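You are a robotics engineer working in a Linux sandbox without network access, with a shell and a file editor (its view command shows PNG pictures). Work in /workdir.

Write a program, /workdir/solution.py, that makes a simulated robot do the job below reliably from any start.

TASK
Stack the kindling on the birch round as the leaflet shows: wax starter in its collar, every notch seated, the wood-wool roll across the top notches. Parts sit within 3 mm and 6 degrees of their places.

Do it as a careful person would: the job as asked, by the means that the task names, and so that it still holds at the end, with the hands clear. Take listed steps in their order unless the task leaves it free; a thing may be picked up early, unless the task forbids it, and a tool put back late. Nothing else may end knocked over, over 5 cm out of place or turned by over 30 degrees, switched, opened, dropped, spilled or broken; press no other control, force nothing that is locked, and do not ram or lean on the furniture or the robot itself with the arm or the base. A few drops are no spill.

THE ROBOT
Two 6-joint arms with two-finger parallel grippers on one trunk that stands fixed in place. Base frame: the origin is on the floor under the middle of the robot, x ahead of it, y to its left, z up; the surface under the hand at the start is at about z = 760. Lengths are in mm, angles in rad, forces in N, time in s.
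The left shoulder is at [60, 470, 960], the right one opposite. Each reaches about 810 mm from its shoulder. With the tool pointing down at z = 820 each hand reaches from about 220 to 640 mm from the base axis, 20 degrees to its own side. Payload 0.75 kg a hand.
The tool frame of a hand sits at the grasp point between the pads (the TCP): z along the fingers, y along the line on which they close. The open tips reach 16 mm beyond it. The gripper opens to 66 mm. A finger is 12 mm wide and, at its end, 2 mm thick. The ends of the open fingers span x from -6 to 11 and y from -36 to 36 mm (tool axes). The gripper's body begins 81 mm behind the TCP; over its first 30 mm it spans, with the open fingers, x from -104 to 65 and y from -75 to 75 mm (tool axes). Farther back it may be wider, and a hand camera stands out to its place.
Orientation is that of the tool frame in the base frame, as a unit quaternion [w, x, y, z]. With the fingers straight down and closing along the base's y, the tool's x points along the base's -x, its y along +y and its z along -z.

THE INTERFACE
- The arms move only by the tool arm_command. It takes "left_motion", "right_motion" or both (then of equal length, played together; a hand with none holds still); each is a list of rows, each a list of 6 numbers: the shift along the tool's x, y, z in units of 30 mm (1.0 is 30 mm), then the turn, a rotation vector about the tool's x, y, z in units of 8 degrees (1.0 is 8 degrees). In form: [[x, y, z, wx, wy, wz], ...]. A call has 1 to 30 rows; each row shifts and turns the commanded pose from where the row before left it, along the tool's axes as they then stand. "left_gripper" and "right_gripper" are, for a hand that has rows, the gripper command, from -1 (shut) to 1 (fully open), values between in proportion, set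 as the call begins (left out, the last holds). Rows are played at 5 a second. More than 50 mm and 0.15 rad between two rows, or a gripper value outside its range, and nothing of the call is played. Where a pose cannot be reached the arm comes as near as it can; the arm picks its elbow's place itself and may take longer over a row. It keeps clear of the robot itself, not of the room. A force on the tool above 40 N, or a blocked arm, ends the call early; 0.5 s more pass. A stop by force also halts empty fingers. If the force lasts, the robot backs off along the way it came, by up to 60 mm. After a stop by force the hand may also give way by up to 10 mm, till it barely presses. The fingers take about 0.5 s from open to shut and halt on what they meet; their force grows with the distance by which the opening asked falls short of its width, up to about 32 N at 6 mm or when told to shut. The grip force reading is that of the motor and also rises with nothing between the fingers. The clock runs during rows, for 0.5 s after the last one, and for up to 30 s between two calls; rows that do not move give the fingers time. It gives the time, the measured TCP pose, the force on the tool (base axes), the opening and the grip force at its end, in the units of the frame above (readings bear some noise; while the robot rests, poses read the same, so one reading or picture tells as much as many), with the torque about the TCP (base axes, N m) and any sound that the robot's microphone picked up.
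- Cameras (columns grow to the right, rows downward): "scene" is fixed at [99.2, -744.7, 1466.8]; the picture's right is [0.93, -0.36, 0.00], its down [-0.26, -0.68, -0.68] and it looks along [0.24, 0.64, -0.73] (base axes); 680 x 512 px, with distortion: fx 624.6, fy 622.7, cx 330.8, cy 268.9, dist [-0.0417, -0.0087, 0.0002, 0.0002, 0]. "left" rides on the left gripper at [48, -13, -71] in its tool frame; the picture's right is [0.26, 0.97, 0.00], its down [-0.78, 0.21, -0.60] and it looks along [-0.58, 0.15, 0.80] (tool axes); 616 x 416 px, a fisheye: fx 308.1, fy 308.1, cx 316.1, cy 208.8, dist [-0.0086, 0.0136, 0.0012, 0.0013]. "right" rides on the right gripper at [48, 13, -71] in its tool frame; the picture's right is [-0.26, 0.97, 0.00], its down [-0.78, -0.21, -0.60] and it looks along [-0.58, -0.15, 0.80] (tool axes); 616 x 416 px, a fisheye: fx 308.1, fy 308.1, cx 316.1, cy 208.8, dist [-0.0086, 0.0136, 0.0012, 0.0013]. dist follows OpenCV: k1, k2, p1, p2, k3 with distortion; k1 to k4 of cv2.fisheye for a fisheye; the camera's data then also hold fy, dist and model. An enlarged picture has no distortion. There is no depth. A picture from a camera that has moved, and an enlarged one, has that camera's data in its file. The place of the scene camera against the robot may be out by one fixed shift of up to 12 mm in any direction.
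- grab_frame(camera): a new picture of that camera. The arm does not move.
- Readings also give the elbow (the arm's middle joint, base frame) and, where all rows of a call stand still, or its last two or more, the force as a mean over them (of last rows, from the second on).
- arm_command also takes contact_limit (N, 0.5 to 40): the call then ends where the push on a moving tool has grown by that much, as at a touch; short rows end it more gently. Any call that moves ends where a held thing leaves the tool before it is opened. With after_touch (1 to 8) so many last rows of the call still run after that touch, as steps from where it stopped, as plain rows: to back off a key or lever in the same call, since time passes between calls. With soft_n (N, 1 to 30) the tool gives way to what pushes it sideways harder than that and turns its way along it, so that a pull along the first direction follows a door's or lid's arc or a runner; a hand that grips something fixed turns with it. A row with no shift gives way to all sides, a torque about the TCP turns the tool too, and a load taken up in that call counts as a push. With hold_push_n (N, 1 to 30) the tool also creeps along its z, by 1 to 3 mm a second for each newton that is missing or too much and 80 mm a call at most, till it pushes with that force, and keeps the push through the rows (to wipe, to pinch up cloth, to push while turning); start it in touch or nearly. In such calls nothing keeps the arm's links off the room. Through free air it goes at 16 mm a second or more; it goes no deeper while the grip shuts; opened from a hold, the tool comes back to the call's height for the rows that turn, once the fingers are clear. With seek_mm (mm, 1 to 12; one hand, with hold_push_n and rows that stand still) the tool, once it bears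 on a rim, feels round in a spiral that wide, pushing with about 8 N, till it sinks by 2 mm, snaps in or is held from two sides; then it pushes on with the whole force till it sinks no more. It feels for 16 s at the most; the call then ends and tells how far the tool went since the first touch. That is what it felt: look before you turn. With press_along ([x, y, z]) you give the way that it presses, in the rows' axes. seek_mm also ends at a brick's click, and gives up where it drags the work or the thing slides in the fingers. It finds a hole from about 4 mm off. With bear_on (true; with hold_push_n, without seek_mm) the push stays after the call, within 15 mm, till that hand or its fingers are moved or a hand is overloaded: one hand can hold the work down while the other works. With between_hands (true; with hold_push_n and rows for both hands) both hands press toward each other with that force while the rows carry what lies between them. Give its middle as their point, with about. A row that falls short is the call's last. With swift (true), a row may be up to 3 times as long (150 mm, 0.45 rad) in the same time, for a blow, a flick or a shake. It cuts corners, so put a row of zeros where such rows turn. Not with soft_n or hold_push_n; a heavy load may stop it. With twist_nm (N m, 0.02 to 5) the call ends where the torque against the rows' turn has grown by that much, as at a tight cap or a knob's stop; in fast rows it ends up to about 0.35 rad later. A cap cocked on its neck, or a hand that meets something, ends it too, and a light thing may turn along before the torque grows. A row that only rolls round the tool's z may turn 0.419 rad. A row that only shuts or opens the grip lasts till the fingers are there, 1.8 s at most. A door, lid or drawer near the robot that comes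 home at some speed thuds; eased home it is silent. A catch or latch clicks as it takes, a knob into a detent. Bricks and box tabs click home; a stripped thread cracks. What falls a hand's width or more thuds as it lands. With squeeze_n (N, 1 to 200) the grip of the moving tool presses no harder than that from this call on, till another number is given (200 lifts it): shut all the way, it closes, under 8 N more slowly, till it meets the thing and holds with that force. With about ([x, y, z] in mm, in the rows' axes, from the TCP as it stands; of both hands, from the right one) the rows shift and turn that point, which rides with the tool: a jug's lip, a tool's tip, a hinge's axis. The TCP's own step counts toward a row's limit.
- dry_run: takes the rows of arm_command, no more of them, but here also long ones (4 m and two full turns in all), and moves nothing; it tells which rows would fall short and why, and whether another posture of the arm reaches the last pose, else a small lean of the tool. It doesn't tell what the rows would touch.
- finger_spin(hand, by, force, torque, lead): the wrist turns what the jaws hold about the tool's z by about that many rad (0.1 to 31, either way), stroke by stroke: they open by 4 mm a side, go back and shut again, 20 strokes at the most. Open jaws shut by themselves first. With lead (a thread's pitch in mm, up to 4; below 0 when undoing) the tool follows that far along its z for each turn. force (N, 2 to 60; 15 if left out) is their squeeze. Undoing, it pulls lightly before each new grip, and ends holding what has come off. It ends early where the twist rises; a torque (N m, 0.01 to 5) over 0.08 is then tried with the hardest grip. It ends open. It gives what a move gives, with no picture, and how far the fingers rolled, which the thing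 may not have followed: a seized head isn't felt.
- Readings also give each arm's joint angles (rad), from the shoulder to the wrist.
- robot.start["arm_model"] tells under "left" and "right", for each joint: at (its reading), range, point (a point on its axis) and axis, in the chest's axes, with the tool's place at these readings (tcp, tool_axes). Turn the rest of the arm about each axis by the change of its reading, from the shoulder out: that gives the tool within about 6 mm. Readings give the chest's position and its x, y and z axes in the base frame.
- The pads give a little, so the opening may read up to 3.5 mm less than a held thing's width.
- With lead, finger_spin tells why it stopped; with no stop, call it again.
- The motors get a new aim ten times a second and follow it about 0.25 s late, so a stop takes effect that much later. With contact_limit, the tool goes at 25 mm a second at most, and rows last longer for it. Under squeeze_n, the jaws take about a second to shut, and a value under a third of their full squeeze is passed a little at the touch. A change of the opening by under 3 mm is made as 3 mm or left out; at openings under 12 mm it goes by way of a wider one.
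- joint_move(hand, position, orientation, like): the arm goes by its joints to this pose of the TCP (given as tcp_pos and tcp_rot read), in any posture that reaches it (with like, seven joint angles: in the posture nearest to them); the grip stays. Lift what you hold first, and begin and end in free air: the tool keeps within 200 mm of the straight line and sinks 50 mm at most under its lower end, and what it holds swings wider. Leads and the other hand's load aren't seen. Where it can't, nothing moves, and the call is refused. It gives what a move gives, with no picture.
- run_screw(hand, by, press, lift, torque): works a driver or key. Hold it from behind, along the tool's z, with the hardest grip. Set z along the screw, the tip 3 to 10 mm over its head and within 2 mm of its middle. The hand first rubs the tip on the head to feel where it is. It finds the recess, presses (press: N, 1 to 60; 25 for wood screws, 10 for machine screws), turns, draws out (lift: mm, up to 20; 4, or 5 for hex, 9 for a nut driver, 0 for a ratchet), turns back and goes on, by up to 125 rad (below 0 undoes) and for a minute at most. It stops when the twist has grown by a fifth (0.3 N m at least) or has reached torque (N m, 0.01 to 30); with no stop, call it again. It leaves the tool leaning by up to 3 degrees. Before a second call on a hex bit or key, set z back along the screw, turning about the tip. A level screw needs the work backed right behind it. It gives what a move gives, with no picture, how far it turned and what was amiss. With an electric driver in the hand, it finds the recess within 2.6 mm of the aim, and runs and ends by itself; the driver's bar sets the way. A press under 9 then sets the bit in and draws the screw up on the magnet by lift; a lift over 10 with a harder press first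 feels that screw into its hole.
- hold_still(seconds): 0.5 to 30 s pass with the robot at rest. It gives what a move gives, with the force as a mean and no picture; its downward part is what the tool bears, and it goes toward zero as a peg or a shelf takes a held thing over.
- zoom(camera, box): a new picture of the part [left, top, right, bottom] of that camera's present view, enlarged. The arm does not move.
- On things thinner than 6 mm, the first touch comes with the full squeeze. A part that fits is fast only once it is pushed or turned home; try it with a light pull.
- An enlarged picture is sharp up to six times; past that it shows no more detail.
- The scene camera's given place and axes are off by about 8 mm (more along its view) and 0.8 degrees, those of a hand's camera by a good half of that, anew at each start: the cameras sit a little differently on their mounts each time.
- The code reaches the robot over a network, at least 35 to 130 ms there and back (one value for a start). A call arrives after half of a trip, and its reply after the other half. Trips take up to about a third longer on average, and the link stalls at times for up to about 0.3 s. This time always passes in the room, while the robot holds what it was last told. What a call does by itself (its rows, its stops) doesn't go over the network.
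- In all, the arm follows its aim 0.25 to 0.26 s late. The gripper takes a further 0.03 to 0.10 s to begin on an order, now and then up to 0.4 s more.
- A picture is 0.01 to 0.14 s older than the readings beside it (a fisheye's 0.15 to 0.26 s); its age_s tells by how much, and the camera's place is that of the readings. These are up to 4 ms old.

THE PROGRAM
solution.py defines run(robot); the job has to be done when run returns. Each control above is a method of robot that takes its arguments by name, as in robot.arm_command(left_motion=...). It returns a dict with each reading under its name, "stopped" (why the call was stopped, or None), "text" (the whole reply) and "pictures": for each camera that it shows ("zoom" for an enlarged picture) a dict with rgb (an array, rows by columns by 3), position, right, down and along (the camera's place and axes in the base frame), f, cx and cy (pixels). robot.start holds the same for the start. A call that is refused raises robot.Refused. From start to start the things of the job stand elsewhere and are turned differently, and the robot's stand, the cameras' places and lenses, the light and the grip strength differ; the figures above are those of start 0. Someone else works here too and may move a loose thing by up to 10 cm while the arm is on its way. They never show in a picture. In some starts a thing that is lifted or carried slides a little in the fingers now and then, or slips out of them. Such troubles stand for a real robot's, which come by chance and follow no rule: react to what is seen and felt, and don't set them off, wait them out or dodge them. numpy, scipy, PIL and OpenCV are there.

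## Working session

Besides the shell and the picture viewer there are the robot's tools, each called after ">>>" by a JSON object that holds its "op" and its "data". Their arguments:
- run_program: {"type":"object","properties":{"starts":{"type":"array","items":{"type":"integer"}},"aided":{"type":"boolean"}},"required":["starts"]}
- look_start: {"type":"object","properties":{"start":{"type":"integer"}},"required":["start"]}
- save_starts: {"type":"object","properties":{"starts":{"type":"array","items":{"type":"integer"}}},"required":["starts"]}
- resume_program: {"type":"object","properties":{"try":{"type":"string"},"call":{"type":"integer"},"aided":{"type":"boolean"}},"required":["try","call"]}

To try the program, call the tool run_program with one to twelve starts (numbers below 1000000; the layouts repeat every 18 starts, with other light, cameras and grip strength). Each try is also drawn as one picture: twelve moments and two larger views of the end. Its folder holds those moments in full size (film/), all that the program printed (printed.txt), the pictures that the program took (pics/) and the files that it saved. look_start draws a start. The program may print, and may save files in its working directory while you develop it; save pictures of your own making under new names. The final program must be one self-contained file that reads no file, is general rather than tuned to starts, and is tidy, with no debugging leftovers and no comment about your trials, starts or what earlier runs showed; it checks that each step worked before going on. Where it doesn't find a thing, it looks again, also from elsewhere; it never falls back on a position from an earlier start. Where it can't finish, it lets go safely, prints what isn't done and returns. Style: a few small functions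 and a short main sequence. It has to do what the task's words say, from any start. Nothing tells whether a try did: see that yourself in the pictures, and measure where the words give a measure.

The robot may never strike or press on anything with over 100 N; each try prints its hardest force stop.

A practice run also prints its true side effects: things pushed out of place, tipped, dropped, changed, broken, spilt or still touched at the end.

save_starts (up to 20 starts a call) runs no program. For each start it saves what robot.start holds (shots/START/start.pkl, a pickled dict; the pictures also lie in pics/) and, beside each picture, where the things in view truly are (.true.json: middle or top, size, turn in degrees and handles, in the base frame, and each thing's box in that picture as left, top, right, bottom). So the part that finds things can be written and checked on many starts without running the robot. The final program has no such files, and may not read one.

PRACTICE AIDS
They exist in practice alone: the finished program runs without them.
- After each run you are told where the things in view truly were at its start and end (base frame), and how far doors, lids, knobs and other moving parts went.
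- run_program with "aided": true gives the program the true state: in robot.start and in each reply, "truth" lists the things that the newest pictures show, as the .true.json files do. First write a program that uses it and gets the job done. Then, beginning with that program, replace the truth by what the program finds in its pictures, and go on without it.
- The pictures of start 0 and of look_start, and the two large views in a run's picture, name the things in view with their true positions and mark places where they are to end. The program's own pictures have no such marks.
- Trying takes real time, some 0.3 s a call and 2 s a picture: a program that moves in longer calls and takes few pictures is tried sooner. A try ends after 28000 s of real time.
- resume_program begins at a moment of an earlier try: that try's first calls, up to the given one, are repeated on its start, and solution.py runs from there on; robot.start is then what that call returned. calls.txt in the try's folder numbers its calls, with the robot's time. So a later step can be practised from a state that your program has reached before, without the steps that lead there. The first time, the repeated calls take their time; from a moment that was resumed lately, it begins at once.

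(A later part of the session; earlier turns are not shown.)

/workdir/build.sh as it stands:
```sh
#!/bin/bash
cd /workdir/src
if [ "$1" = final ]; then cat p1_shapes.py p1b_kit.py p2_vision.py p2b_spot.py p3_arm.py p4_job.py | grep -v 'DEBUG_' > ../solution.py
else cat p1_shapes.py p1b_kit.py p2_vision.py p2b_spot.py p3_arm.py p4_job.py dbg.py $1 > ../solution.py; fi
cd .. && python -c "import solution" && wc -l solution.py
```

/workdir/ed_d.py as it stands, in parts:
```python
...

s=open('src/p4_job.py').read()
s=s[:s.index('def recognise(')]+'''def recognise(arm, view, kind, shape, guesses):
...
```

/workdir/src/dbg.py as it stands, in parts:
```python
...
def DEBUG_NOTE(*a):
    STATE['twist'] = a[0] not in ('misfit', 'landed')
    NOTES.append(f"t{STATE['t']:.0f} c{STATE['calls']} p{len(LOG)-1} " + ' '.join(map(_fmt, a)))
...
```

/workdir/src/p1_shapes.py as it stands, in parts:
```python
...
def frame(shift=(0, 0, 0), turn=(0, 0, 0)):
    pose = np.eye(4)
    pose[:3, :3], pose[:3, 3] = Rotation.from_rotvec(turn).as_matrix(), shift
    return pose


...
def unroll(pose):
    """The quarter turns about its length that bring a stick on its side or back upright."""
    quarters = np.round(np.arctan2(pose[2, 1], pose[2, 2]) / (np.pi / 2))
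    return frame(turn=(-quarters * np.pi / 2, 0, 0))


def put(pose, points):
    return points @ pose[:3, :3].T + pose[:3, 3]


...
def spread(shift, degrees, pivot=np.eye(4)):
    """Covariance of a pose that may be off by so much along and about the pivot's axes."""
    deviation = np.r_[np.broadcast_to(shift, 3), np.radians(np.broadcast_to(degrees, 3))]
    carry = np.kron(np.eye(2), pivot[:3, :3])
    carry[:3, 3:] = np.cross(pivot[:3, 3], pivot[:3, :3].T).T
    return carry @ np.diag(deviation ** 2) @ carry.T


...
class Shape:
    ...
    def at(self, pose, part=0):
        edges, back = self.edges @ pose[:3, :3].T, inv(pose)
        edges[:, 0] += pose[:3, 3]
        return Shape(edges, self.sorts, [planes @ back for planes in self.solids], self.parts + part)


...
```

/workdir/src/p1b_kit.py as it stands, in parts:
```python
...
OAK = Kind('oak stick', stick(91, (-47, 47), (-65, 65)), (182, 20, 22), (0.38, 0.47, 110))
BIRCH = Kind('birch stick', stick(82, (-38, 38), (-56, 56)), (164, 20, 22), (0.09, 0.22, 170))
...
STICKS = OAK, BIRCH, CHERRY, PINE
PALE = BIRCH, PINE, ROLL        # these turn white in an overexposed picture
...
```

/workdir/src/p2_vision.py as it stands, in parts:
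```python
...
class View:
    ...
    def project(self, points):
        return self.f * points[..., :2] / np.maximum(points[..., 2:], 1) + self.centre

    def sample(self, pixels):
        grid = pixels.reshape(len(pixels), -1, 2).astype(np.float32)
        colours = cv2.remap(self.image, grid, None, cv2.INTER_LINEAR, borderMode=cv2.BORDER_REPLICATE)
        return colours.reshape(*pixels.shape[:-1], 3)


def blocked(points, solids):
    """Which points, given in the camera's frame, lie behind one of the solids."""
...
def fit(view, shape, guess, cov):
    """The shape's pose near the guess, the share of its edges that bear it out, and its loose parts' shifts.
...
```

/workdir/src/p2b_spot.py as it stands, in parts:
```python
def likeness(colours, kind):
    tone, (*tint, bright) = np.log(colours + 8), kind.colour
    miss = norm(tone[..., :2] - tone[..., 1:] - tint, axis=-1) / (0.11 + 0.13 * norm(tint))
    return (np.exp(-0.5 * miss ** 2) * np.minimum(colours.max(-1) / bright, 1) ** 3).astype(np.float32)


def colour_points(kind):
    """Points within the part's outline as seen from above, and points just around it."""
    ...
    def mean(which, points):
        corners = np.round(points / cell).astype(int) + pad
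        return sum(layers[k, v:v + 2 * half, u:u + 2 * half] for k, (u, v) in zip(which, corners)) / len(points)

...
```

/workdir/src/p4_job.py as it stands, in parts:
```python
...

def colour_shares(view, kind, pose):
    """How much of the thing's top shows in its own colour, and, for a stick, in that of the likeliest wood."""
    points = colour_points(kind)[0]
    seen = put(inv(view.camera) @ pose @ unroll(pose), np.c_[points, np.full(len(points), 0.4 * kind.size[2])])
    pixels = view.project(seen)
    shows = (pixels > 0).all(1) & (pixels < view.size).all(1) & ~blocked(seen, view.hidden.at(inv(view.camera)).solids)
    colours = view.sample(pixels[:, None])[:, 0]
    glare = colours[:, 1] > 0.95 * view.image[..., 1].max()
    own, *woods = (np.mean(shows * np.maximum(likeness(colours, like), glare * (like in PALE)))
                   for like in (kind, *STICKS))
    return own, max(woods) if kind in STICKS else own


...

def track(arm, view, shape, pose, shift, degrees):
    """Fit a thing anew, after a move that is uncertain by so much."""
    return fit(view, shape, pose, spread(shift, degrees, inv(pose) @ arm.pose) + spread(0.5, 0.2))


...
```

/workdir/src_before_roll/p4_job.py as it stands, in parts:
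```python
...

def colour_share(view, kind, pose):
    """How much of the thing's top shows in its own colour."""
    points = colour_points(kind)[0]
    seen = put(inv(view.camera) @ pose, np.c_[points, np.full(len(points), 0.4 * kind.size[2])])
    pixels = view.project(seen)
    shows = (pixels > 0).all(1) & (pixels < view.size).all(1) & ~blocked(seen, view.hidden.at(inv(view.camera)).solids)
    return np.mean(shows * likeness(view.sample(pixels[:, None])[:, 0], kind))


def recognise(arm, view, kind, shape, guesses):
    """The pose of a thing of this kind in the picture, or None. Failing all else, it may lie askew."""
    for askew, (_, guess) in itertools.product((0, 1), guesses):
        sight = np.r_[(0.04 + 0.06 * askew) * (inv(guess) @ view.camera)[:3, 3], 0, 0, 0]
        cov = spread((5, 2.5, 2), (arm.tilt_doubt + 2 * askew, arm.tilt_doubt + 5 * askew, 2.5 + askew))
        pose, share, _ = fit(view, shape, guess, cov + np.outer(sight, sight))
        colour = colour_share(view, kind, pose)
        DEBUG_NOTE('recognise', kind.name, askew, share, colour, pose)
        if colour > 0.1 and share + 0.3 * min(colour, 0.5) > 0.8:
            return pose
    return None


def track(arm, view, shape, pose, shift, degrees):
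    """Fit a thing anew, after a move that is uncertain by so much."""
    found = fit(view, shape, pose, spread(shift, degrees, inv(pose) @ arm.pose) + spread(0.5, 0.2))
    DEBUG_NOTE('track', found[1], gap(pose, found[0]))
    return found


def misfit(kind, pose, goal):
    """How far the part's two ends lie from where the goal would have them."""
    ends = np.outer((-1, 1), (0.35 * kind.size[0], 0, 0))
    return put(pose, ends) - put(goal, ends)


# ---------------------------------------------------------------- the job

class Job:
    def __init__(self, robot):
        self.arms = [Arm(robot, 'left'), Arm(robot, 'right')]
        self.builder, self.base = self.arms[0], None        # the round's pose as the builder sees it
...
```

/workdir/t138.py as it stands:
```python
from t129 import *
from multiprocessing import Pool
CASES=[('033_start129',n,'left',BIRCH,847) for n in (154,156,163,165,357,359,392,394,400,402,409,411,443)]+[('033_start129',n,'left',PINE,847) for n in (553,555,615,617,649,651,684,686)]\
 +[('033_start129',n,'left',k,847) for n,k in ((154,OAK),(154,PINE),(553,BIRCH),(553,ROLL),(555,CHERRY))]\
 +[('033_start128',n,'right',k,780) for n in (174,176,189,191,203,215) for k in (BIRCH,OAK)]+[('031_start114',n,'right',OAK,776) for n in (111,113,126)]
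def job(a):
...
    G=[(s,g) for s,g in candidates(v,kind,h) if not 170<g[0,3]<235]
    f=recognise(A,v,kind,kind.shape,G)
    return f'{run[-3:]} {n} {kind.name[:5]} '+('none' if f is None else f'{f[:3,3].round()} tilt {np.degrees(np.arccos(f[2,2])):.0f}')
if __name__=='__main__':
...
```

```bash
cd /workdir && python - <<'E'
J='src/p4_job.py';s=open(J).read();a=s.index('def colour_shares(');b=s.index('def track(')
s=s[:a]+'''def colour_share(view, kind, pose):
    """How much of the thing's top shows in its own colour."""
    points = colour_points(kind)[0]
    seen = put(inv(view.camera) @ pose @ unroll(pose), np.c_[points, np.full(len(points), 0.4 * kind.size[2])])
    pixels = view.project(seen)
    shows = (pixels > 0).all(1) & (pixels < view.size).all(1) & ~blocked(seen, view.hidden.at(inv(view.camera)).solids)
    colours = view.sample(pixels[:, None])[:, 0]
    glare = (colours[:, 1] > 0.95 * view.image[..., 1].max()) & (kind in PALE)
    return np.mean(shows * np.maximum(likeness(colours, kind), glare))


def rate(view, kind, shape, guess, cov):
    """The thing's pose near the guess, and how well its edges and its colour bear it out."""
    pose, share, _ = fit(view, shape, guess, cov)
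    colour = colour_share(view, kind, pose)
    DEBUG_NOTE('recognise', kind.name, 0, share, colour, pose)
    return pose, share + 0.3 * min(colour, 0.5) if colour > 0.1 else 0


def rate_as_birch(view, pose, cov):
    """How well what looks like an oak stick fits as a birch one: their nearer ends are alike."""
    nearer = np.sign((inv(pose) @ view.camera)[0, 3]) * (OAK.size[0] - BIRCH.size[0]) / 2
    return rate(view, BIRCH, BIRCH.shape, pose @ frame((nearer, 0, 0)), cov)[1]


def recognise(arm, view, kind, shape, guesses):
    """The pose of a thing of this kind in the picture, or None. It may lie askew, or a stick rolled over."""
    best, found = 0.8, None
    rolls = np.pi / 2 * np.arange(4 if kind in STICKS else 1)
    for askew, (_, guess), roll in itertools.product((0, 1), guesses, rolls):
        guess = guess @ frame(turn=(roll, 0, 0))
        sight = np.r_[(0.04 + 0.06 * askew) * (inv(guess) @ view.camera)[:3, 3], 0, 0, 0]
        degrees = arm.tilt_doubt + 7 * askew, arm.tilt_doubt + 5 * askew, 2.5 + askew
        cov = spread((5, 2.5, 2), degrees, unroll(guess)) + np.outer(sight, sight)
        pose, rating = rate(view, kind, shape, guess, cov)
        merit = rating - 0.05 * (askew + (roll > 0))
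        if merit > best and not (kind is OAK and rate_as_birch(view, pose, cov) > rating):
            best, found = merit, pose
        if best > 0.98:
            break
    return found


'''+s[b:]
open(J,'w').write(s)
E
./build.sh final; python - <<'E'
s=open('/workdir/t138.py').read()
s=s.replace("CASES=[","CASES=[('033_start127',n,'right',OAK,780) for n in (76,93,109,122)]+[('033_start129',105,'left',OAK,847)]+[",1)
open('/workdir/t138.py','w').write(s)
E
OMP_NUM_THREADS=1 python t138.py | paste -d'|' - - -
```

```text
1005 solution.py
127 76 oak s [ 370. -218.  781.] tilt 1|127 93 oak s [ 370. -201.  780.] tilt 90|127 109 oak s none
127 122 oak s none|129 105 oak s [119.  -3. 850.] tilt 2|129 154 birch [119.  -0. 856.] tilt 1
129 156 birch [120.  -2. 854.] tilt 0|129 163 birch none|129 165 birch [118.   3. 858.] tilt 0
129 357 birch [119.  -0. 856.] tilt 0|129 359 birch [120.  -2. 854.] tilt 1|129 392 birch [119.   0. 857.] tilt 0
129 394 birch [120.   1. 857.] tilt 1|129 400 birch [117.  -1. 856.] tilt 1|129 402 birch [118.   0. 857.] tilt 1
129 409 birch [117.  -0. 857.] tilt 1|129 411 birch [117.   1. 857.] tilt 0|129 443 birch [119.  -1. 855.] tilt 0
129 553 pine  [119.  -3. 852.] tilt 1|129 555 pine  [120.  -3. 852.] tilt 1|129 615 pine  [119.  -3. 852.] tilt 1
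129 617 pine  [121.  -3. 853.] tilt 1|129 649 pine  [119.  -3. 852.] tilt 1|129 651 pine  [120.  -3. 853.] tilt 1
129 684 pine  [119.  -4. 852.] tilt 1|129 686 pine  [120.  -3. 853.] tilt 1|129 154 oak s none
129 154 pine  [119. -37. 857.] tilt 1|129 553 birch none|129 553 wood- none
129 555 cherr none|128 174 birch [ 354. -269.  786.] tilt 1|128 174 oak s [ 362. -270.  776.] tilt 91
128 176 birch [ 353. -270.  785.] tilt 1|128 176 oak s none|128 189 birch [ 354. -269.  786.] tilt 1
128 189 oak s [ 363. -270.  774.] tilt 90|128 191 birch [ 354. -270.  786.] tilt 1|128 191 oak s none
128 203 birch [ 354. -249.  786.] tilt 88|128 203 oak s [ 398. -310.  777.] tilt 2|128 215 birch [ 352. -269.  786.] tilt 1
128 215 oak s none|114 111 oak s none|114 113 oak s none
114 126 oak s none||
```

```bash
cd /workdir && ls && cat t138.py && wc -l solution.py src/*
```

```text
bias.py
build.sh
cal.py
cal2.py
chk.py
dev.py
drops.py
ed.py
ed_a.py
ed_b.py
ed_c.py
ed_d.py
final_v1.py
final_v2.py
final_v3.py
final_v4.py
geo1.py
hintstat.pkl
hist.py
hyst.pkl
land.py
leanref0.pkl
leanref1.pkl
lst.py
lst.txt
margins.py
mkset.py
mont.py
o1.txt
o2.txt
p4_old.py
pics
plot.py
probe_head.py
push.py
res.py
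runs
sets
sheet.py
shots
show.py
show2.py
showlog.py
solution.py
src
src_before_roll
stackset.pkl
start0
story.py
t1.py
t10.py
t109.py
t109b.py
t11.py
t113.py
t12.py
t129.py
t129b.py
t13.py
t130.py
t131.py
t132.py
t133.py
t134.py
t135.py
t136.py
t137.py
t138.py
t139.py
t14.py
t15.py
t16.py
t2.py
t20.py
t21.py
t22.py
t23.py
t24.py
t25.py
t26.py
t27.py
t28.py
t29.py
t3.py
t30.py
t31.py
t32.py
t33.py
t34.py
t4.py
t5.py
t6.py
t7.py
t8.py
t9.py
tcol.py
tcol2.py
tr.py
vis.py
from t129 import *
from multiprocessing import Pool
CASES=[('033_start127',n,'right',OAK,780) for n in (76,93,109,122)]+[('033_start129',105,'left',OAK,847)]+[('033_start129',n,'left',BIRCH,847) for n in (154,156,163,165,357,359,392,394,400,402,409,411,443)]+[('033_start129',n,'left',PINE,847) for n in (553,555,615,617,649,651,684,686)]\
 +[('033_start129',n,'left',k,847) for n,k in ((154,OAK),(154,PINE),(553,BIRCH),(553,ROLL),(555,CHERRY))]\
 +[('033_start128',n,'right',k,780) for n in (174,176,189,191,203,215) for k in (BIRCH,OAK)]+[('031_start114',n,'right',OAK,776) for n in (111,113,126)]
def job(a):
    run,n,side,kind,h=CASES[a];p,v,hand=view_of(run,n,side,66)
    G=[(s,g) for s,g in candidates(v,kind,h) if not 170<g[0,3]<235]
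    f=recognise(A,v,kind,kind.shape,G)
    return f'{run[-3:]} {n} {kind.name[:5]} '+('none' if f is None else f'{f[:3,3].round()} tilt {np.degrees(np.arccos(f[2,2])):.0f}')
if __name__=='__main__':
    with Pool(2) as pool: print('\n'.join(pool.map(job,range(len(CASES)),1)))
  1005 solution.py
    44 src/dbg.py
    21 src/inject_a.py
    20 src/inject_b.py
    22 src/inject_c.py
    14 src/inject_d.py
    18 src/inject_e.py
   181 src/p1_shapes.py
    37 src/p1b_kit.py
   162 src/p2_vision.py
    55 src/p2b_spot.py
   162 src/p3_arm.py
   422 src/p4_job.py
    32 src/probe1.py
    33 src/probe2.py
    31 src/probe3.py
    20 src/probe_desc.py
    16 src/probe_lift.py
    42 src/probe_roll.py
  2337 total
```

```bash
cd /workdir && sed -n 1,520p solution.py
```

```text
"""Stack the kindling on the birch round as the leaflet shows.

Things are found by fitting their edges in the hand cameras' pictures. The arm nearer the
round builds; what it cannot reach, the other arm lays ready on the robot's flat deck.
Lengths are in mm, angles in rad, and a pose is a 4 x 4 matrix.
"""
import itertools
from contextlib import suppress
from dataclasses import dataclass

import cv2
import numpy as np
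from numpy.linalg import inv, norm
from scipy.linalg import block_diag
from scipy.spatial import ConvexHull, cKDTree
from scipy.spatial.transform import Rotation


# ---------------------------------------------------------------- poses

def frame(shift=(0, 0, 0), turn=(0, 0, 0)):
    pose = np.eye(4)
    pose[:3, :3], pose[:3, 3] = Rotation.from_rotvec(turn).as_matrix(), shift
    return pose


def flat(place=(0, 0, 0), yaw=0.0):
    return frame(place, (0, 0, yaw))


def yaw_of(pose):
    return np.arctan2(pose[1, 0], pose[0, 0])


def twist(pose):
    return np.r_[pose[:3, 3], Rotation.from_matrix(pose[:3, :3]).as_rotvec()]


def gap(start, end):
    """The shift and turn, in base axes, that lead from one pose to another."""
    return np.r_[end[:3, 3] - start[:3, 3], twist(end @ inv(start))[3:]]


def moved(pose, shift=(0, 0, 0), turn=(0, 0, 0)):
    """The pose shifted along the base axes and turned about its own origin."""
    result = frame(turn=turn) @ pose
    result[:3, 3] = pose[:3, 3] + shift
    return result


def unroll(pose):
    """The quarter turns about its length that bring a stick on its side or back upright."""
    quarters = np.round(np.arctan2(pose[2, 1], pose[2, 2]) / (np.pi / 2))
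    return frame(turn=(-quarters * np.pi / 2, 0, 0))


def put(pose, points):
    return points @ pose[:3, :3].T + pose[:3, 3]


def unit(vectors):
    return vectors / np.maximum(norm(vectors, axis=-1, keepdims=True), 1e-9)


def spread(shift, degrees, pivot=np.eye(4)):
    """Covariance of a pose that may be off by so much along and about the pivot's axes."""
    deviation = np.r_[np.broadcast_to(shift, 3), np.radians(np.broadcast_to(degrees, 3))]
    carry = np.kron(np.eye(2), pivot[:3, :3])
    carry[:3, 3:] = np.cross(pivot[:3, 3], pivot[:3, :3].T).T
    return carry @ np.diag(deviation ** 2) @ carry.T


# ---------------------------------------------------------------- shapes

RIDGE, CREASE, SMOOTH = range(3)


class Shape:
    """Edge samples (point, tangent, two face normals) and the convex solids that hide them.

    In a stack, `parts` tells to which loose part each sample belongs; 0 is the fixed one.
    """

    def __init__(self, edges=np.zeros((0, 4, 3)), sorts=np.zeros(0, int), solids=(), parts=0):
        self.edges, self.sorts, self.solids = edges, sorts, list(solids)
        self.parts = np.broadcast_to(parts, len(sorts))

    def __add__(self, other):
        return Shape(np.r_[self.edges, other.edges], np.r_[self.sorts, other.sorts],
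                     self.solids + other.solids, np.r_[self.parts, other.parts])

    def at(self, pose, part=0):
        edges, back = self.edges @ pose[:3, :3].T, inv(pose)
        edges[:, 0] += pose[:3, 3]
        return Shape(edges, self.sorts, [planes @ back for planes in self.solids], self.parts + part)


def line(start, end, normals, sort=RIDGE):
    run = np.subtract(end, start)
    count = int(norm(run)) + 1
    edges = np.array([[start, unit(run), *normals]] * count, float)
    edges[:, 0] += np.outer((np.arange(count) + 0.5) / count, run)
    return Shape(edges, np.full(count, sort))


def solid(corners):
    return Shape(solids=[np.unique(ConvexHull(list(corners)).equations.round(4), axis=0)])


def prism(profile, half, smooth=False, taper=1):
    """The edges of a clockwise (x, z) profile, drawn out to both sides along y.

    The far edge of a flat side is left out where that side is seen almost edge-on.
    """
    corners, side = np.array([(x, 0, z) for x, z in profile], float), np.array([0, 1.0, 0])
    following = np.roll(corners, -1, 0)
    normals, shape = unit(np.cross(following - corners, side)), Shape()
    for a, b, normal, before in zip(corners, following, normals, np.roll(normals, 1, 0)):
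        sort = SMOOTH if smooth else RIDGE if np.cross(before, normal)[1] > 0 else CREASE
        shape += line(a - half * side, a + half * side, (before, normal), sort)
        for end in (side, -side):
            faces = normal, end + (0 if smooth else 0.15) * normal
            shape += line(taper * a + half * end, taper * b + half * end, faces)
    return shape


def cylinder(radius, half, taper=1):
    """A cylinder along y, its end faces narrower by the taper."""
    angles = np.linspace(0, 2 * np.pi, 48, endpoint=False)
    profile = radius * np.c_[np.cos(angles), -np.sin(angles)]
    core = solid((x, y, z) for x, z in 0.97 * taper * profile[::3] for y in (0.3 - half, half - 0.3))
    return prism(profile, half, True, taper) + core


def ring(radius, height, facing, sort=RIDGE):
    angles = np.linspace(0, 2 * np.pi, int(6 * radius), endpoint=False)
    out = np.c_[np.cos(angles), np.sin(angles), 0 * angles]
    up = np.tile([0, 0, 1.0], (len(out), 1))
    edges = np.stack([radius * out + height * up, np.cross(up, out), up, facing * out], 1)
    return Shape(edges, np.full(len(out), sort))


def stick(half, above, below, foot=11):
    """A stick along x, 20 wide and 22 high, with chamfered notches at the given places."""
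    notch = [(-12.3, 11), (-10.8, 9.5), (-10.8, 7), (10.8, 7), (10.8, 9.5), (12.3, 11)]
    top, bottom = ([(-half, end)] + [(x + u, z) for x in places for u, z in notch] + [(half, end)]
                   for places, end in ((above, 11), (below, foot)))
    shape = prism(top + [(-x, -z) for x, z in bottom], 10)
    shape += solid(itertools.product((0.3 - half, half - 0.3), (-9.7, 9.7), (-6.1, 6.1)))
    for sign, face in ((1, top), (-1, bottom)):
        for (a, z), (b, _) in zip(face[::6], face[1::6]):
            shape += solid(itertools.product((a + 0.3, b - 0.3), (-9.7, 9.7), (0, sign * (z - 0.3))))
    return shape


def birch_round():
    """The round's top with its bark and collar, and the two rails along y."""
    shape = ring(111, 0, 1) + ring(113, 0, 1) + ring(24.5, 5, 1) + ring(21, 5, -1)
    shape += ring(24.5, 0, 1, CREASE) + ring(21, 0, -1, CREASE)
    for x in (-65, 65):
        shape += stick(80, (-56, 56), (), foot=6.4).at(flat((x, 0, 6.4), np.pi / 2))
    return shape


def finger_edges(width):
    """The fingers' outline as the hand camera sees it, in the tool frame."""
    corners = ((17.6, 21.9, -29), (8.4, 1.8, 16), (8.4, 0, 16), (-1.6, 0, 16), (-17.5, 4.5, -29))
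    shape = Shape()
    for sign in (-1, 1):
        points = [(x, sign * (width / 2 + out), z) for x, out, z in corners]
            shape += line(a, b, ((0, 0, -1), (0, 0, 1)))
    return shape


def finger_solids(width):
    tip = [(x, out, 17) for x in (-2.3, 9.2) for out in (-0.5, 2.5)]
    root = [(x, out, -55) for x in (-28, 25) for out in (5, 36)]
    knuckle = list(itertools.product((-30, 26), (6, 45), (-42, -75)))
    return sum((solid((x, sign * (width / 2 + out), z) for x, out, z in corners)
                for sign in (-1, 1) for corners in (tip + root, knuckle)), Shape())


# ---------------------------------------------------------------- the kit

@dataclass(eq=False)
class Kind:
    name: str
    shape: Shape
    size: tuple
    colour: tuple           # log(red / green), log(green / blue), least brightness
    squeeze: float = 200
    pinch: float = 0        # how far above its middle the pads take it
    margin: float = 1.7     # how far beside its place it may land before it is set anew


ROUND = Kind('birch round', birch_round(), (222, 222, 0), (0.19, 0.40, 150))
WAX = Kind('wax starter', cylinder(19.9, 11.6).at(frame(turn=(np.pi / 2, 0, 0))), (40, 40, 24), (0.5, 0.86, 150),
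           squeeze=14, pinch=8)
OAK = Kind('oak stick', stick(91, (-47, 47), (-65, 65)), (182, 20, 22), (0.38, 0.47, 110))
BIRCH = Kind('birch stick', stick(82, (-38, 38), (-56, 56)), (164, 20, 22), (0.09, 0.22, 170))
CHERRY = Kind('cherry stick', stick(73, (-29, 29), (-47, 47)), (146, 20, 22), (0.71, 0.35, 130))
PINE = Kind('pine stick', stick(64, (0,), (-38, 38)), (128, 20, 22), (0.19, 0.71, 170))
ROLL = Kind('wood-wool roll', cylinder(13.85, 45, 0.863).at(flat(yaw=np.pi / 2)), (90, 26, 26), (0.21, 0.53, 170),
            squeeze=10, margin=0.85)
STICKS = OAK, BIRCH, CHERRY, PINE
PALE = BIRCH, PINE, ROLL        # these turn white in an overexposed picture

# The leaflet's steps, each with its seat in the frame of the round's top.
STEPS = [(WAX, flat((0, 0, 11.3))),
         *((OAK, flat((0, y, 20.4))) for y in (-56, 56)),
         *((BIRCH, flat((x, 0, 34.4), np.pi / 2)) for x in (47, -47)),
         *((CHERRY, flat((0, y, 48.4))) for y in (-38, 38)),
         *((PINE, flat((x, 0, 62.4), np.pi / 2)) for x in (29, -29)),
         (ROLL, flat((0, 0, 82.7)))]

TRAY_FLOOR, ROUND_TOP = 765, 790.6
DECK, DECK_EDGE = flat((120, 0, 833), np.pi / 2), 170


# ---------------------------------------------------------------- seeing

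BINS = 12
PLANAR = [0, 1, 5]          # of a twist: x, y and yaw
GOOD = 0.5                  # share of a thing's edges that has to be borne out


def edge_distances(image):
    """For each of BINS edge directions, every pixel's distance to the nearest such edge."""
    tone = np.log(image + 20)
    gx, gy = cv2.Sobel(tone, -1, 1, 0) / 8, cv2.Sobel(tone, -1, 0, 1) / 8
    channel = np.argmax(gx * gx + gy * gy, 2)[..., None]
    gx, gy = (np.take_along_axis(g, channel, 2)[..., 0] for g in (gx, gy))
    edge = cv2.Canny((gx * 2e4).astype(np.int16), (gy * 2e4).astype(np.int16), 300, 600, L2gradient=True)
    way = np.arctan2(gy, gx) * BINS / np.pi
    near = [(edge > 0) & (abs((way - k + BINS / 2) % BINS - BINS / 2) < 1) for k in range(BINS)]
    return np.array([cv2.distanceTransform(np.uint8(~mask), cv2.DIST_L2, 3) for mask in near])


def bin_of(along):
    return np.round(np.arctan2(along[:, 0], -along[:, 1]) * BINS / np.pi).astype(int) % BINS


class View:
    """An undistorted picture, the camera's pose, and what is known to block the sight."""

    def __init__(self, picture, camera, hidden=Shape()):
        self.image = cv2.GaussianBlur(picture['rgb'].astype(np.float32), (0, 0), 0.7)
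        self.f, self.centre = picture['f'], np.array([picture['cx'], picture['cy']])
        self.size = np.array(self.image.shape[1::-1])
        self.camera, self.hidden = camera, hidden
        self.distances = edge_distances(self.image)

    def project(self, points):
        return self.f * points[..., :2] / np.maximum(points[..., 2:], 1) + self.centre

    def sample(self, pixels):
        grid = pixels.reshape(len(pixels), -1, 2).astype(np.float32)
        colours = cv2.remap(self.image, grid, None, cv2.INTER_LINEAR, borderMode=cv2.BORDER_REPLICATE)
        return colours.reshape(*pixels.shape[:-1], 3)


def blocked(points, solids):
    """Which points, given in the camera's frame, lie behind one of the solids."""
    behind = np.zeros(len(points), bool)
    for planes in solids:
        rate = points @ planes[:, :3].T
        reach = -planes[:, 3] / np.where(abs(rate) < 1e-9, 1e-9, rate)
        behind |= np.where(rate < 0, reach, 0).max(1) < np.where(rate < 0, 1, reach).min(1).clip(max=1)
    return behind


def facing(shape):
    """Which edge samples, given in the camera's frame, show, and which are part of the contour."""
    fronts = ((shape.edges[:, 2:] * shape.edges[:, :1]).sum(2) < 0).sum(1)
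    return np.choose(shape.sorts, [fronts > 0, fronts == 2, fronts == 1]), fronts == 1


def outline(view, shape, pose):
    """Evenly spread points on the visible edges, their direction in the picture, and their parts."""
    seen = shape.at(pose)
    points, (shows, contour) = seen.edges[:, 0], facing(seen)
    pixels = view.project(points)
    step = view.project(points + seen.edges[:, 1]) - pixels
    length = norm(step, axis=1)
    inside = (points[:, 2] > 20) & (pixels > 6).all(1) & (pixels < view.size - 7).all(1)
    keep = np.flatnonzero(shows & inside & (length > 0.25))
    keep = keep[np.diff(np.cumsum(length[keep]) // 5, prepend=-1) > 0]
    keep = keep[~blocked(points[keep], seen.solids + view.hidden.at(inv(view.camera)).solids)]
    pixels, along, contour = pixels[keep], unit(step[keep]), contour[keep]
    a, b = cKDTree(pixels).query_pairs(4, output_type='ndarray').T
    apart = abs(((pixels[b] - pixels[a]) * along[a, ::-1] * (-1, 1)).sum(1))
    merge = (abs((along[a] * along[b]).sum(1)) > 0.95) & (apart > 0.4) & (apart < 2.5) & (contour[a] | contour[b])
    clear = contour | ~np.isin(np.arange(len(keep)), np.r_[a[merge], b[merge]])
    return shape.edges[keep[clear], 0], along[clear], shape.parts[keep[clear]]


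def sensitivity(view, points, along, pose):
    """How far each edge point moves across its edge, in pixels, as the pose changes."""
    seen, across = put(pose, points), along[:, ::-1] * (-1, 1)
    pull = np.c_[across, -(across * seen[:, :2]).sum(1) / seen[:, 2]] * view.f / seen[:, 2:] @ pose[:3, :3]
    return np.c_[pull, np.cross(points, pull)]


def rough_fit(view, points, along, guess, cov):
    """Annealed random search for the pose near the guess whose edges lie closest to the picture's."""
    rng = np.random.default_rng(0)
    some = rng.permutation(len(points))[:220]
    points, along, root = points[some], along[some], np.linalg.cholesky(cov)

    def rating(draws, blur):
        steps = draws @ root.T
        turns = guess[:3, :3] @ Rotation.from_rotvec(steps[:, 3:]).as_matrix()
        seen = points @ turns.transpose(0, 2, 1) + put(guess, steps[:, :3])[:, None]
        u, v = np.clip(view.project(seen) + 0.5, 0, view.size - 1).astype(int).transpose(2, 0, 1)
        closeness = 1 / (1 + (view.distances[bin_of(along), v, u] / blur) ** 2)
        return closeness.mean(1) - 0.002 * (draws ** 2).sum(1)

    slopes = sensitivity(view, points, along, guess) @ root
    stiffness, axes = np.linalg.eigh(slopes.T @ slopes / len(slopes))
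    draws = 1.2 * rng.normal(size=(4800, 6))
    for blur, count in ((5, 120), (4, 100), (3, 60), (2.5, 40), (2, 25), (1.5, 12)):
        best = draws[np.argsort(-rating(draws, blur))[:count]]
        jitter = rng.normal(size=(1200, 6)) / np.sqrt(stiffness / (0.45 * blur) ** 2 + 4) @ axes.T
        draws = np.r_[best, best[np.arange(1200) % count] + jitter]
    return guess @ frame(*np.split(root @ draws[np.argmax(rating(draws, 1.5))], 2))


def edge_offsets(view, pixels, along, reach):
    """How far across each expected edge the picture's edge lies, and how strong it is."""
    steps, across = np.arange(-6, 6.1, 0.5), along[:, ::-1] * (-1, 1)
    grid = (pixels[:, None, None] + steps[:, None, None] * across[:, None, None]
            + np.linspace(-3, 3, 5)[:, None] * along[:, None, None])
    strip = view.sample(grid).mean(2)
    slope = norm(strip[:, 2:] - strip[:, :-2], axis=2)
    a, b, c = slope[:, :-2], slope[:, 1:-1], slope[:, 2:]
    offset = steps[2:-2] + 0.25 * (a - c) / np.minimum(a - 2 * b + c, -1e-6)
    strength = np.where((b >= a) & (b > c), b / (norm(strip[:, 2:-2], axis=2) + 30), 0)
    best = np.arange(len(b)), np.argmax(strength / (strength + 0.08) * np.exp(-0.5 * (offset / reach) ** 2), 1)
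    return offset[best].clip(-6, 6), strength[best]


def play(count):
    """Covariance of a stack's loose parts on the level: each has its own play, and that of the layers below."""
    layers = (np.arange(count) + 1) // 2
    return np.kron(np.minimum.outer(layers, layers) + np.eye(count), 0.15 * np.eye(2))


def fit(view, shape, guess, cov):
    """The shape's pose near the guess, the share of its edges that bear it out, and its loose parts' shifts.

    The share is that of the worst-held degree of freedom, so that a stick does not pass
    on its long edges alone.
    """
    count = shape.parts.max()
    guess, prior = inv(view.camera) @ guess, inv(block_diag(cov, play(count)))
    pose, shifts = guess, np.zeros((count, 2))
    for stage in (None, (2.5, 2, 1.5), (1.2, 1, 1)):
        resting, along, parts = outline(view, shape, pose)
        if len(resting) < 20:
            return view.camera @ guess, 0.0, shifts
        if stage is None:
            pose = rough_fit(view, resting, along, guess, cov)
            continue
        member = parts[:, None] == np.arange(1, count + 1)
        for reach in stage:
            points = resting + member @ shifts @ np.eye(2, 3)
            offset, strength = edge_offsets(view, view.project(put(pose, points)), along, reach)
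            slopes = sensitivity(view, points, along, pose)
            slopes = np.c_[slopes, member.repeat(2, 1) * np.tile(slopes[:, :2], count)]
            stray, step = np.r_[twist(inv(guess) @ pose), shifts.ravel()], np.zeros(len(prior))
            for _ in range(3):
                weight = 0.5 / (1 + (0.02 / (strength + 1e-6)) ** 2) / (1 + (2 * (offset - slopes @ step) / reach) ** 2)
                step = np.linalg.solve(slopes.T * weight @ slopes + prior, slopes.T @ (weight * offset) - prior @ stray)
            pose, shifts = pose @ frame(step[:3], step[3:6]), shifts + step[6:].reshape(count, 2)
    hit = (strength > 0.012) & (abs(offset - slopes @ step) < 0.7 + 0.15 * view.f / put(pose, points)[:, 2])
    slopes, prior = slopes[:, PLANAR], prior[np.ix_(PLANAR, PLANAR)]
    shares = np.linalg.eigvals(np.linalg.solve(slopes.T @ slopes + prior, slopes.T * hit @ slopes + prior))
    return view.camera @ pose, min(hit.mean(), 1.5 * shares.real.min()), shifts


def likeness(colours, kind):
    tone, (*tint, bright) = np.log(colours + 8), kind.colour
    miss = norm(tone[..., :2] - tone[..., 1:] - tint, axis=-1) / (0.11 + 0.13 * norm(tint))
    return (np.exp(-0.5 * miss ** 2) * np.minimum(colours.max(-1) / bright, 1) ** 3).astype(np.float32)


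def colour_points(kind):
    """Points within the part's outline as seen from above, and points just around it."""
    if kind in (ROUND, WAX):
        circle = ring(12, 0, 1).edges[:, 0, :2] * kind.size[0] / 24
        return 0.75 * circle[::6], 1.5 * circle[::4]
    x, y = kind.size[0] / 2, kind.size[1] / 2
    inside = itertools.product(np.linspace(5 - x, x - 5, 12), (-y / 2, y / 2))
    around = [*itertools.product(np.linspace(-x, x, 4), (-y - 14, y + 14)),
              *itertools.product((-x - 16, -x - 9, x + 9, x + 16), (-y / 2, y / 2))]
    return np.array(list(inside)), np.array(around)


def candidates(view, kind, height):
    """Likely poses of a thing whose middle is at this height, from its outline and colour in a top view."""
    cell, half, pad = 2.0, 130, 90
    top = height + kind.size[2] / 2 * (kind is not ROLL)
    ahead = view.camera[:3, 3] + view.camera[:3, 2] * (60, 60, 0)
    span = cell * np.arange(-half, half)
    ground = np.stack(np.meshgrid(ahead[0] + span, ahead[1] + span, [top]), -1).reshape(-1, 3)
    seen = put(inv(view.camera), ground)
    pixels = view.project(seen)
    shows = (pixels > 1).all(1) & (pixels < view.size - 2).all(1)
    shows &= ~blocked(seen, view.hidden.at(inv(view.camera)).solids)
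    image = view.sample(pixels.reshape(2 * half, 2 * half, 2))
    layers = np.r_[1 / (1 + (edge_distances(image) / 1.5) ** 2), [likeness(image, kind)]]
    layers = np.where(shows.reshape(image.shape[:2]), layers, np.float32(0.3))
    layers = np.pad(layers, ((0, 0), (pad, pad), (pad, pad)), constant_values=0.3)

    def mean(which, points):
        corners = np.round(points / cell).astype(int) + pad
        return sum(layers[k, v:v + 2 * half, u:u + 2 * half] for k, (u, v) in zip(which, corners)) / len(points)

    edges = kind.shape.edges[facing(kind.shape.at(frame((0, 0, -5000))))[0]]
    edges = edges[abs(edges[:, 1, 2]) < 0.5]
    edges = edges[::len(edges) // 90 + 1]
    yaws = np.radians([0] if kind is WAX else np.arange(-90, 90, 3))
    scores = []
    for yaw in yaws:
        turn = flat(yaw=yaw)[:2, :2].T
        inside, around = (mean(itertools.repeat(BINS), points @ turn) for points in colour_points(kind))
        scores.append(mean(bin_of(edges[:, 1, :2] @ turn), edges[:, 0, :2] @ turn) + 0.6 * inside - 0.3 * around)
    score, which = np.max(scores, 0).ravel(), np.argmax(scores, 0).ravel()
    for _ in range(5):
        best = np.argmax(score)
        pose = flat((*ground[best, :2], height), yaws[which[best]])
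        yield score[best], pose
        score[(abs(put(inv(pose), ground)[:, :2]) < np.divide(kind.size[:2], 4) + 8).all(1)] = 0


# ---------------------------------------------------------------- the arms

DOWN = frame(turn=(0, np.pi, 0))
PAD, TIP = np.array([[3, 0, 10], [3, 0, 16]])              # where the pads hold best, and where they end
WIDE, NARROW = [50, 0, 566, 416], [100, 0, 516, 416]       # zoom boxes
WRIST, STRETCH = 200, 594                                  # wrist to TCP; shoulder to wrist at most
RUN_UP = np.array([16, -45, -30, 16, 16, 16]) / 1000       # per joint, more than its friction holds
SLACK = np.array([0, -27, -18, 0, 9, 0]) / 1000            # per joint, lost in turning from down to up


class Mishap(Exception):
    """A step did not work out, but may be taken up again."""


class Stuck(Exception):
    """The job cannot go on."""


def rows_along(poses):
    """Rows for arm_command that lead straight from pose to pose, never turning by way of the back."""
    path = [poses[0]]
    for pair in zip(poses, poses[1:]):
        a, b = (np.r_[p[:3, 3], Rotation.from_matrix((p @ DOWN)[:3, :3]).as_euler('ZYX')] for p in pair)
        count = int(max(norm(b[:3] - a[:3]) / 32, norm(b[3:] - a[3:]) / 0.13)) + 1
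        for between in np.linspace(a, b, count + 1)[1:]:
            path.append(frame(between[:3], Rotation.from_euler('ZYX', between[3:]).as_rotvec()) @ DOWN)
    units = np.repeat([30, np.radians(8)], 3)
    return [(twist(inv(a) @ b) / units).tolist() for a, b in zip(path, path[1:])]


class Arm:
    """One arm with its camera.

    Friction leaves each joint short of its command, so every exact move ends with the same
    short run-up; `lag` leads from the commanded pose to where such a move comes to rest.
    """

    def __init__(self, robot, side):
        self.robot, self.side, self.model = robot, side, robot.start['arm_model'][side]
        self.chest = np.array(robot.start['chest position'])
        self.shoulder = self.chest + self.model['point'][1]
        self.level, self.tilt_doubt = np.zeros(3), 3.0      # how the hand truly leans against its readings
        self.mount = None                                   # the camera's true pose on the hand
        self.load, self.held = None, None                   # the kind of part in the fingers, and its pose there
        self.origin = None                                  # where that part was taken from
        self.note(robot.start)
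        self.order, self.lag = self.reading, np.zeros(6)

    def note(self, reply):
        turn = Rotation.from_quat(np.roll(reply[self.side + '_tcp_rot'], -1)).as_rotvec()
        self.reading = frame(reply[self.side + '_tcp_pos'], turn)
        self.joints, self.width = reply[self.side + '_joint angles'], reply[self.side + '_grip_width']

    @property
    def pose(self):
        return moved(self.reading, turn=self.level)

    @property
    def aim(self):
        return moved(self.order, *np.split(self.lag, 2))

    @property
    def holding(self):
        return self.load is not None and abs(self.width - self.load.size[1]) < 4.5

    def jacobian(self):
        link, columns = frame(self.chest), []
        for angle, at, point, axis in zip(self.joints, *(np.array(self.model[key]) for key in ('at', 'point', 'axis'))):
            if axis.any():
                way = link[:3, :3] @ axis
                columns.append(np.r_[np.cross(way, self.reading[:3, 3] - put(link, point)), way])
                link = link @ frame(point, axis * (angle - at)) @ frame(-point)
        return np.array(columns).T

    def heading(self, pose):
        return np.arctan2(pose[1, 3] - self.shoulder[1], pose[0, 3] - self.shoulder[0])

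    def overreach(self, pose):
        """How far the pose lies beyond the arm's reach, on the level."""
        x, y, z = put(pose, np.array([0, 0, -WRIST])) - self.shoulder
        return np.hypot(x, y) - np.sqrt(STRETCH ** 2 - z ** 2)

    def within_reach(self, pose):
        return moved(pose, -max(self.overreach(pose), 0) * unit((pose[:3, 3] - self.shoulder) * (1, 1, 0)))
```

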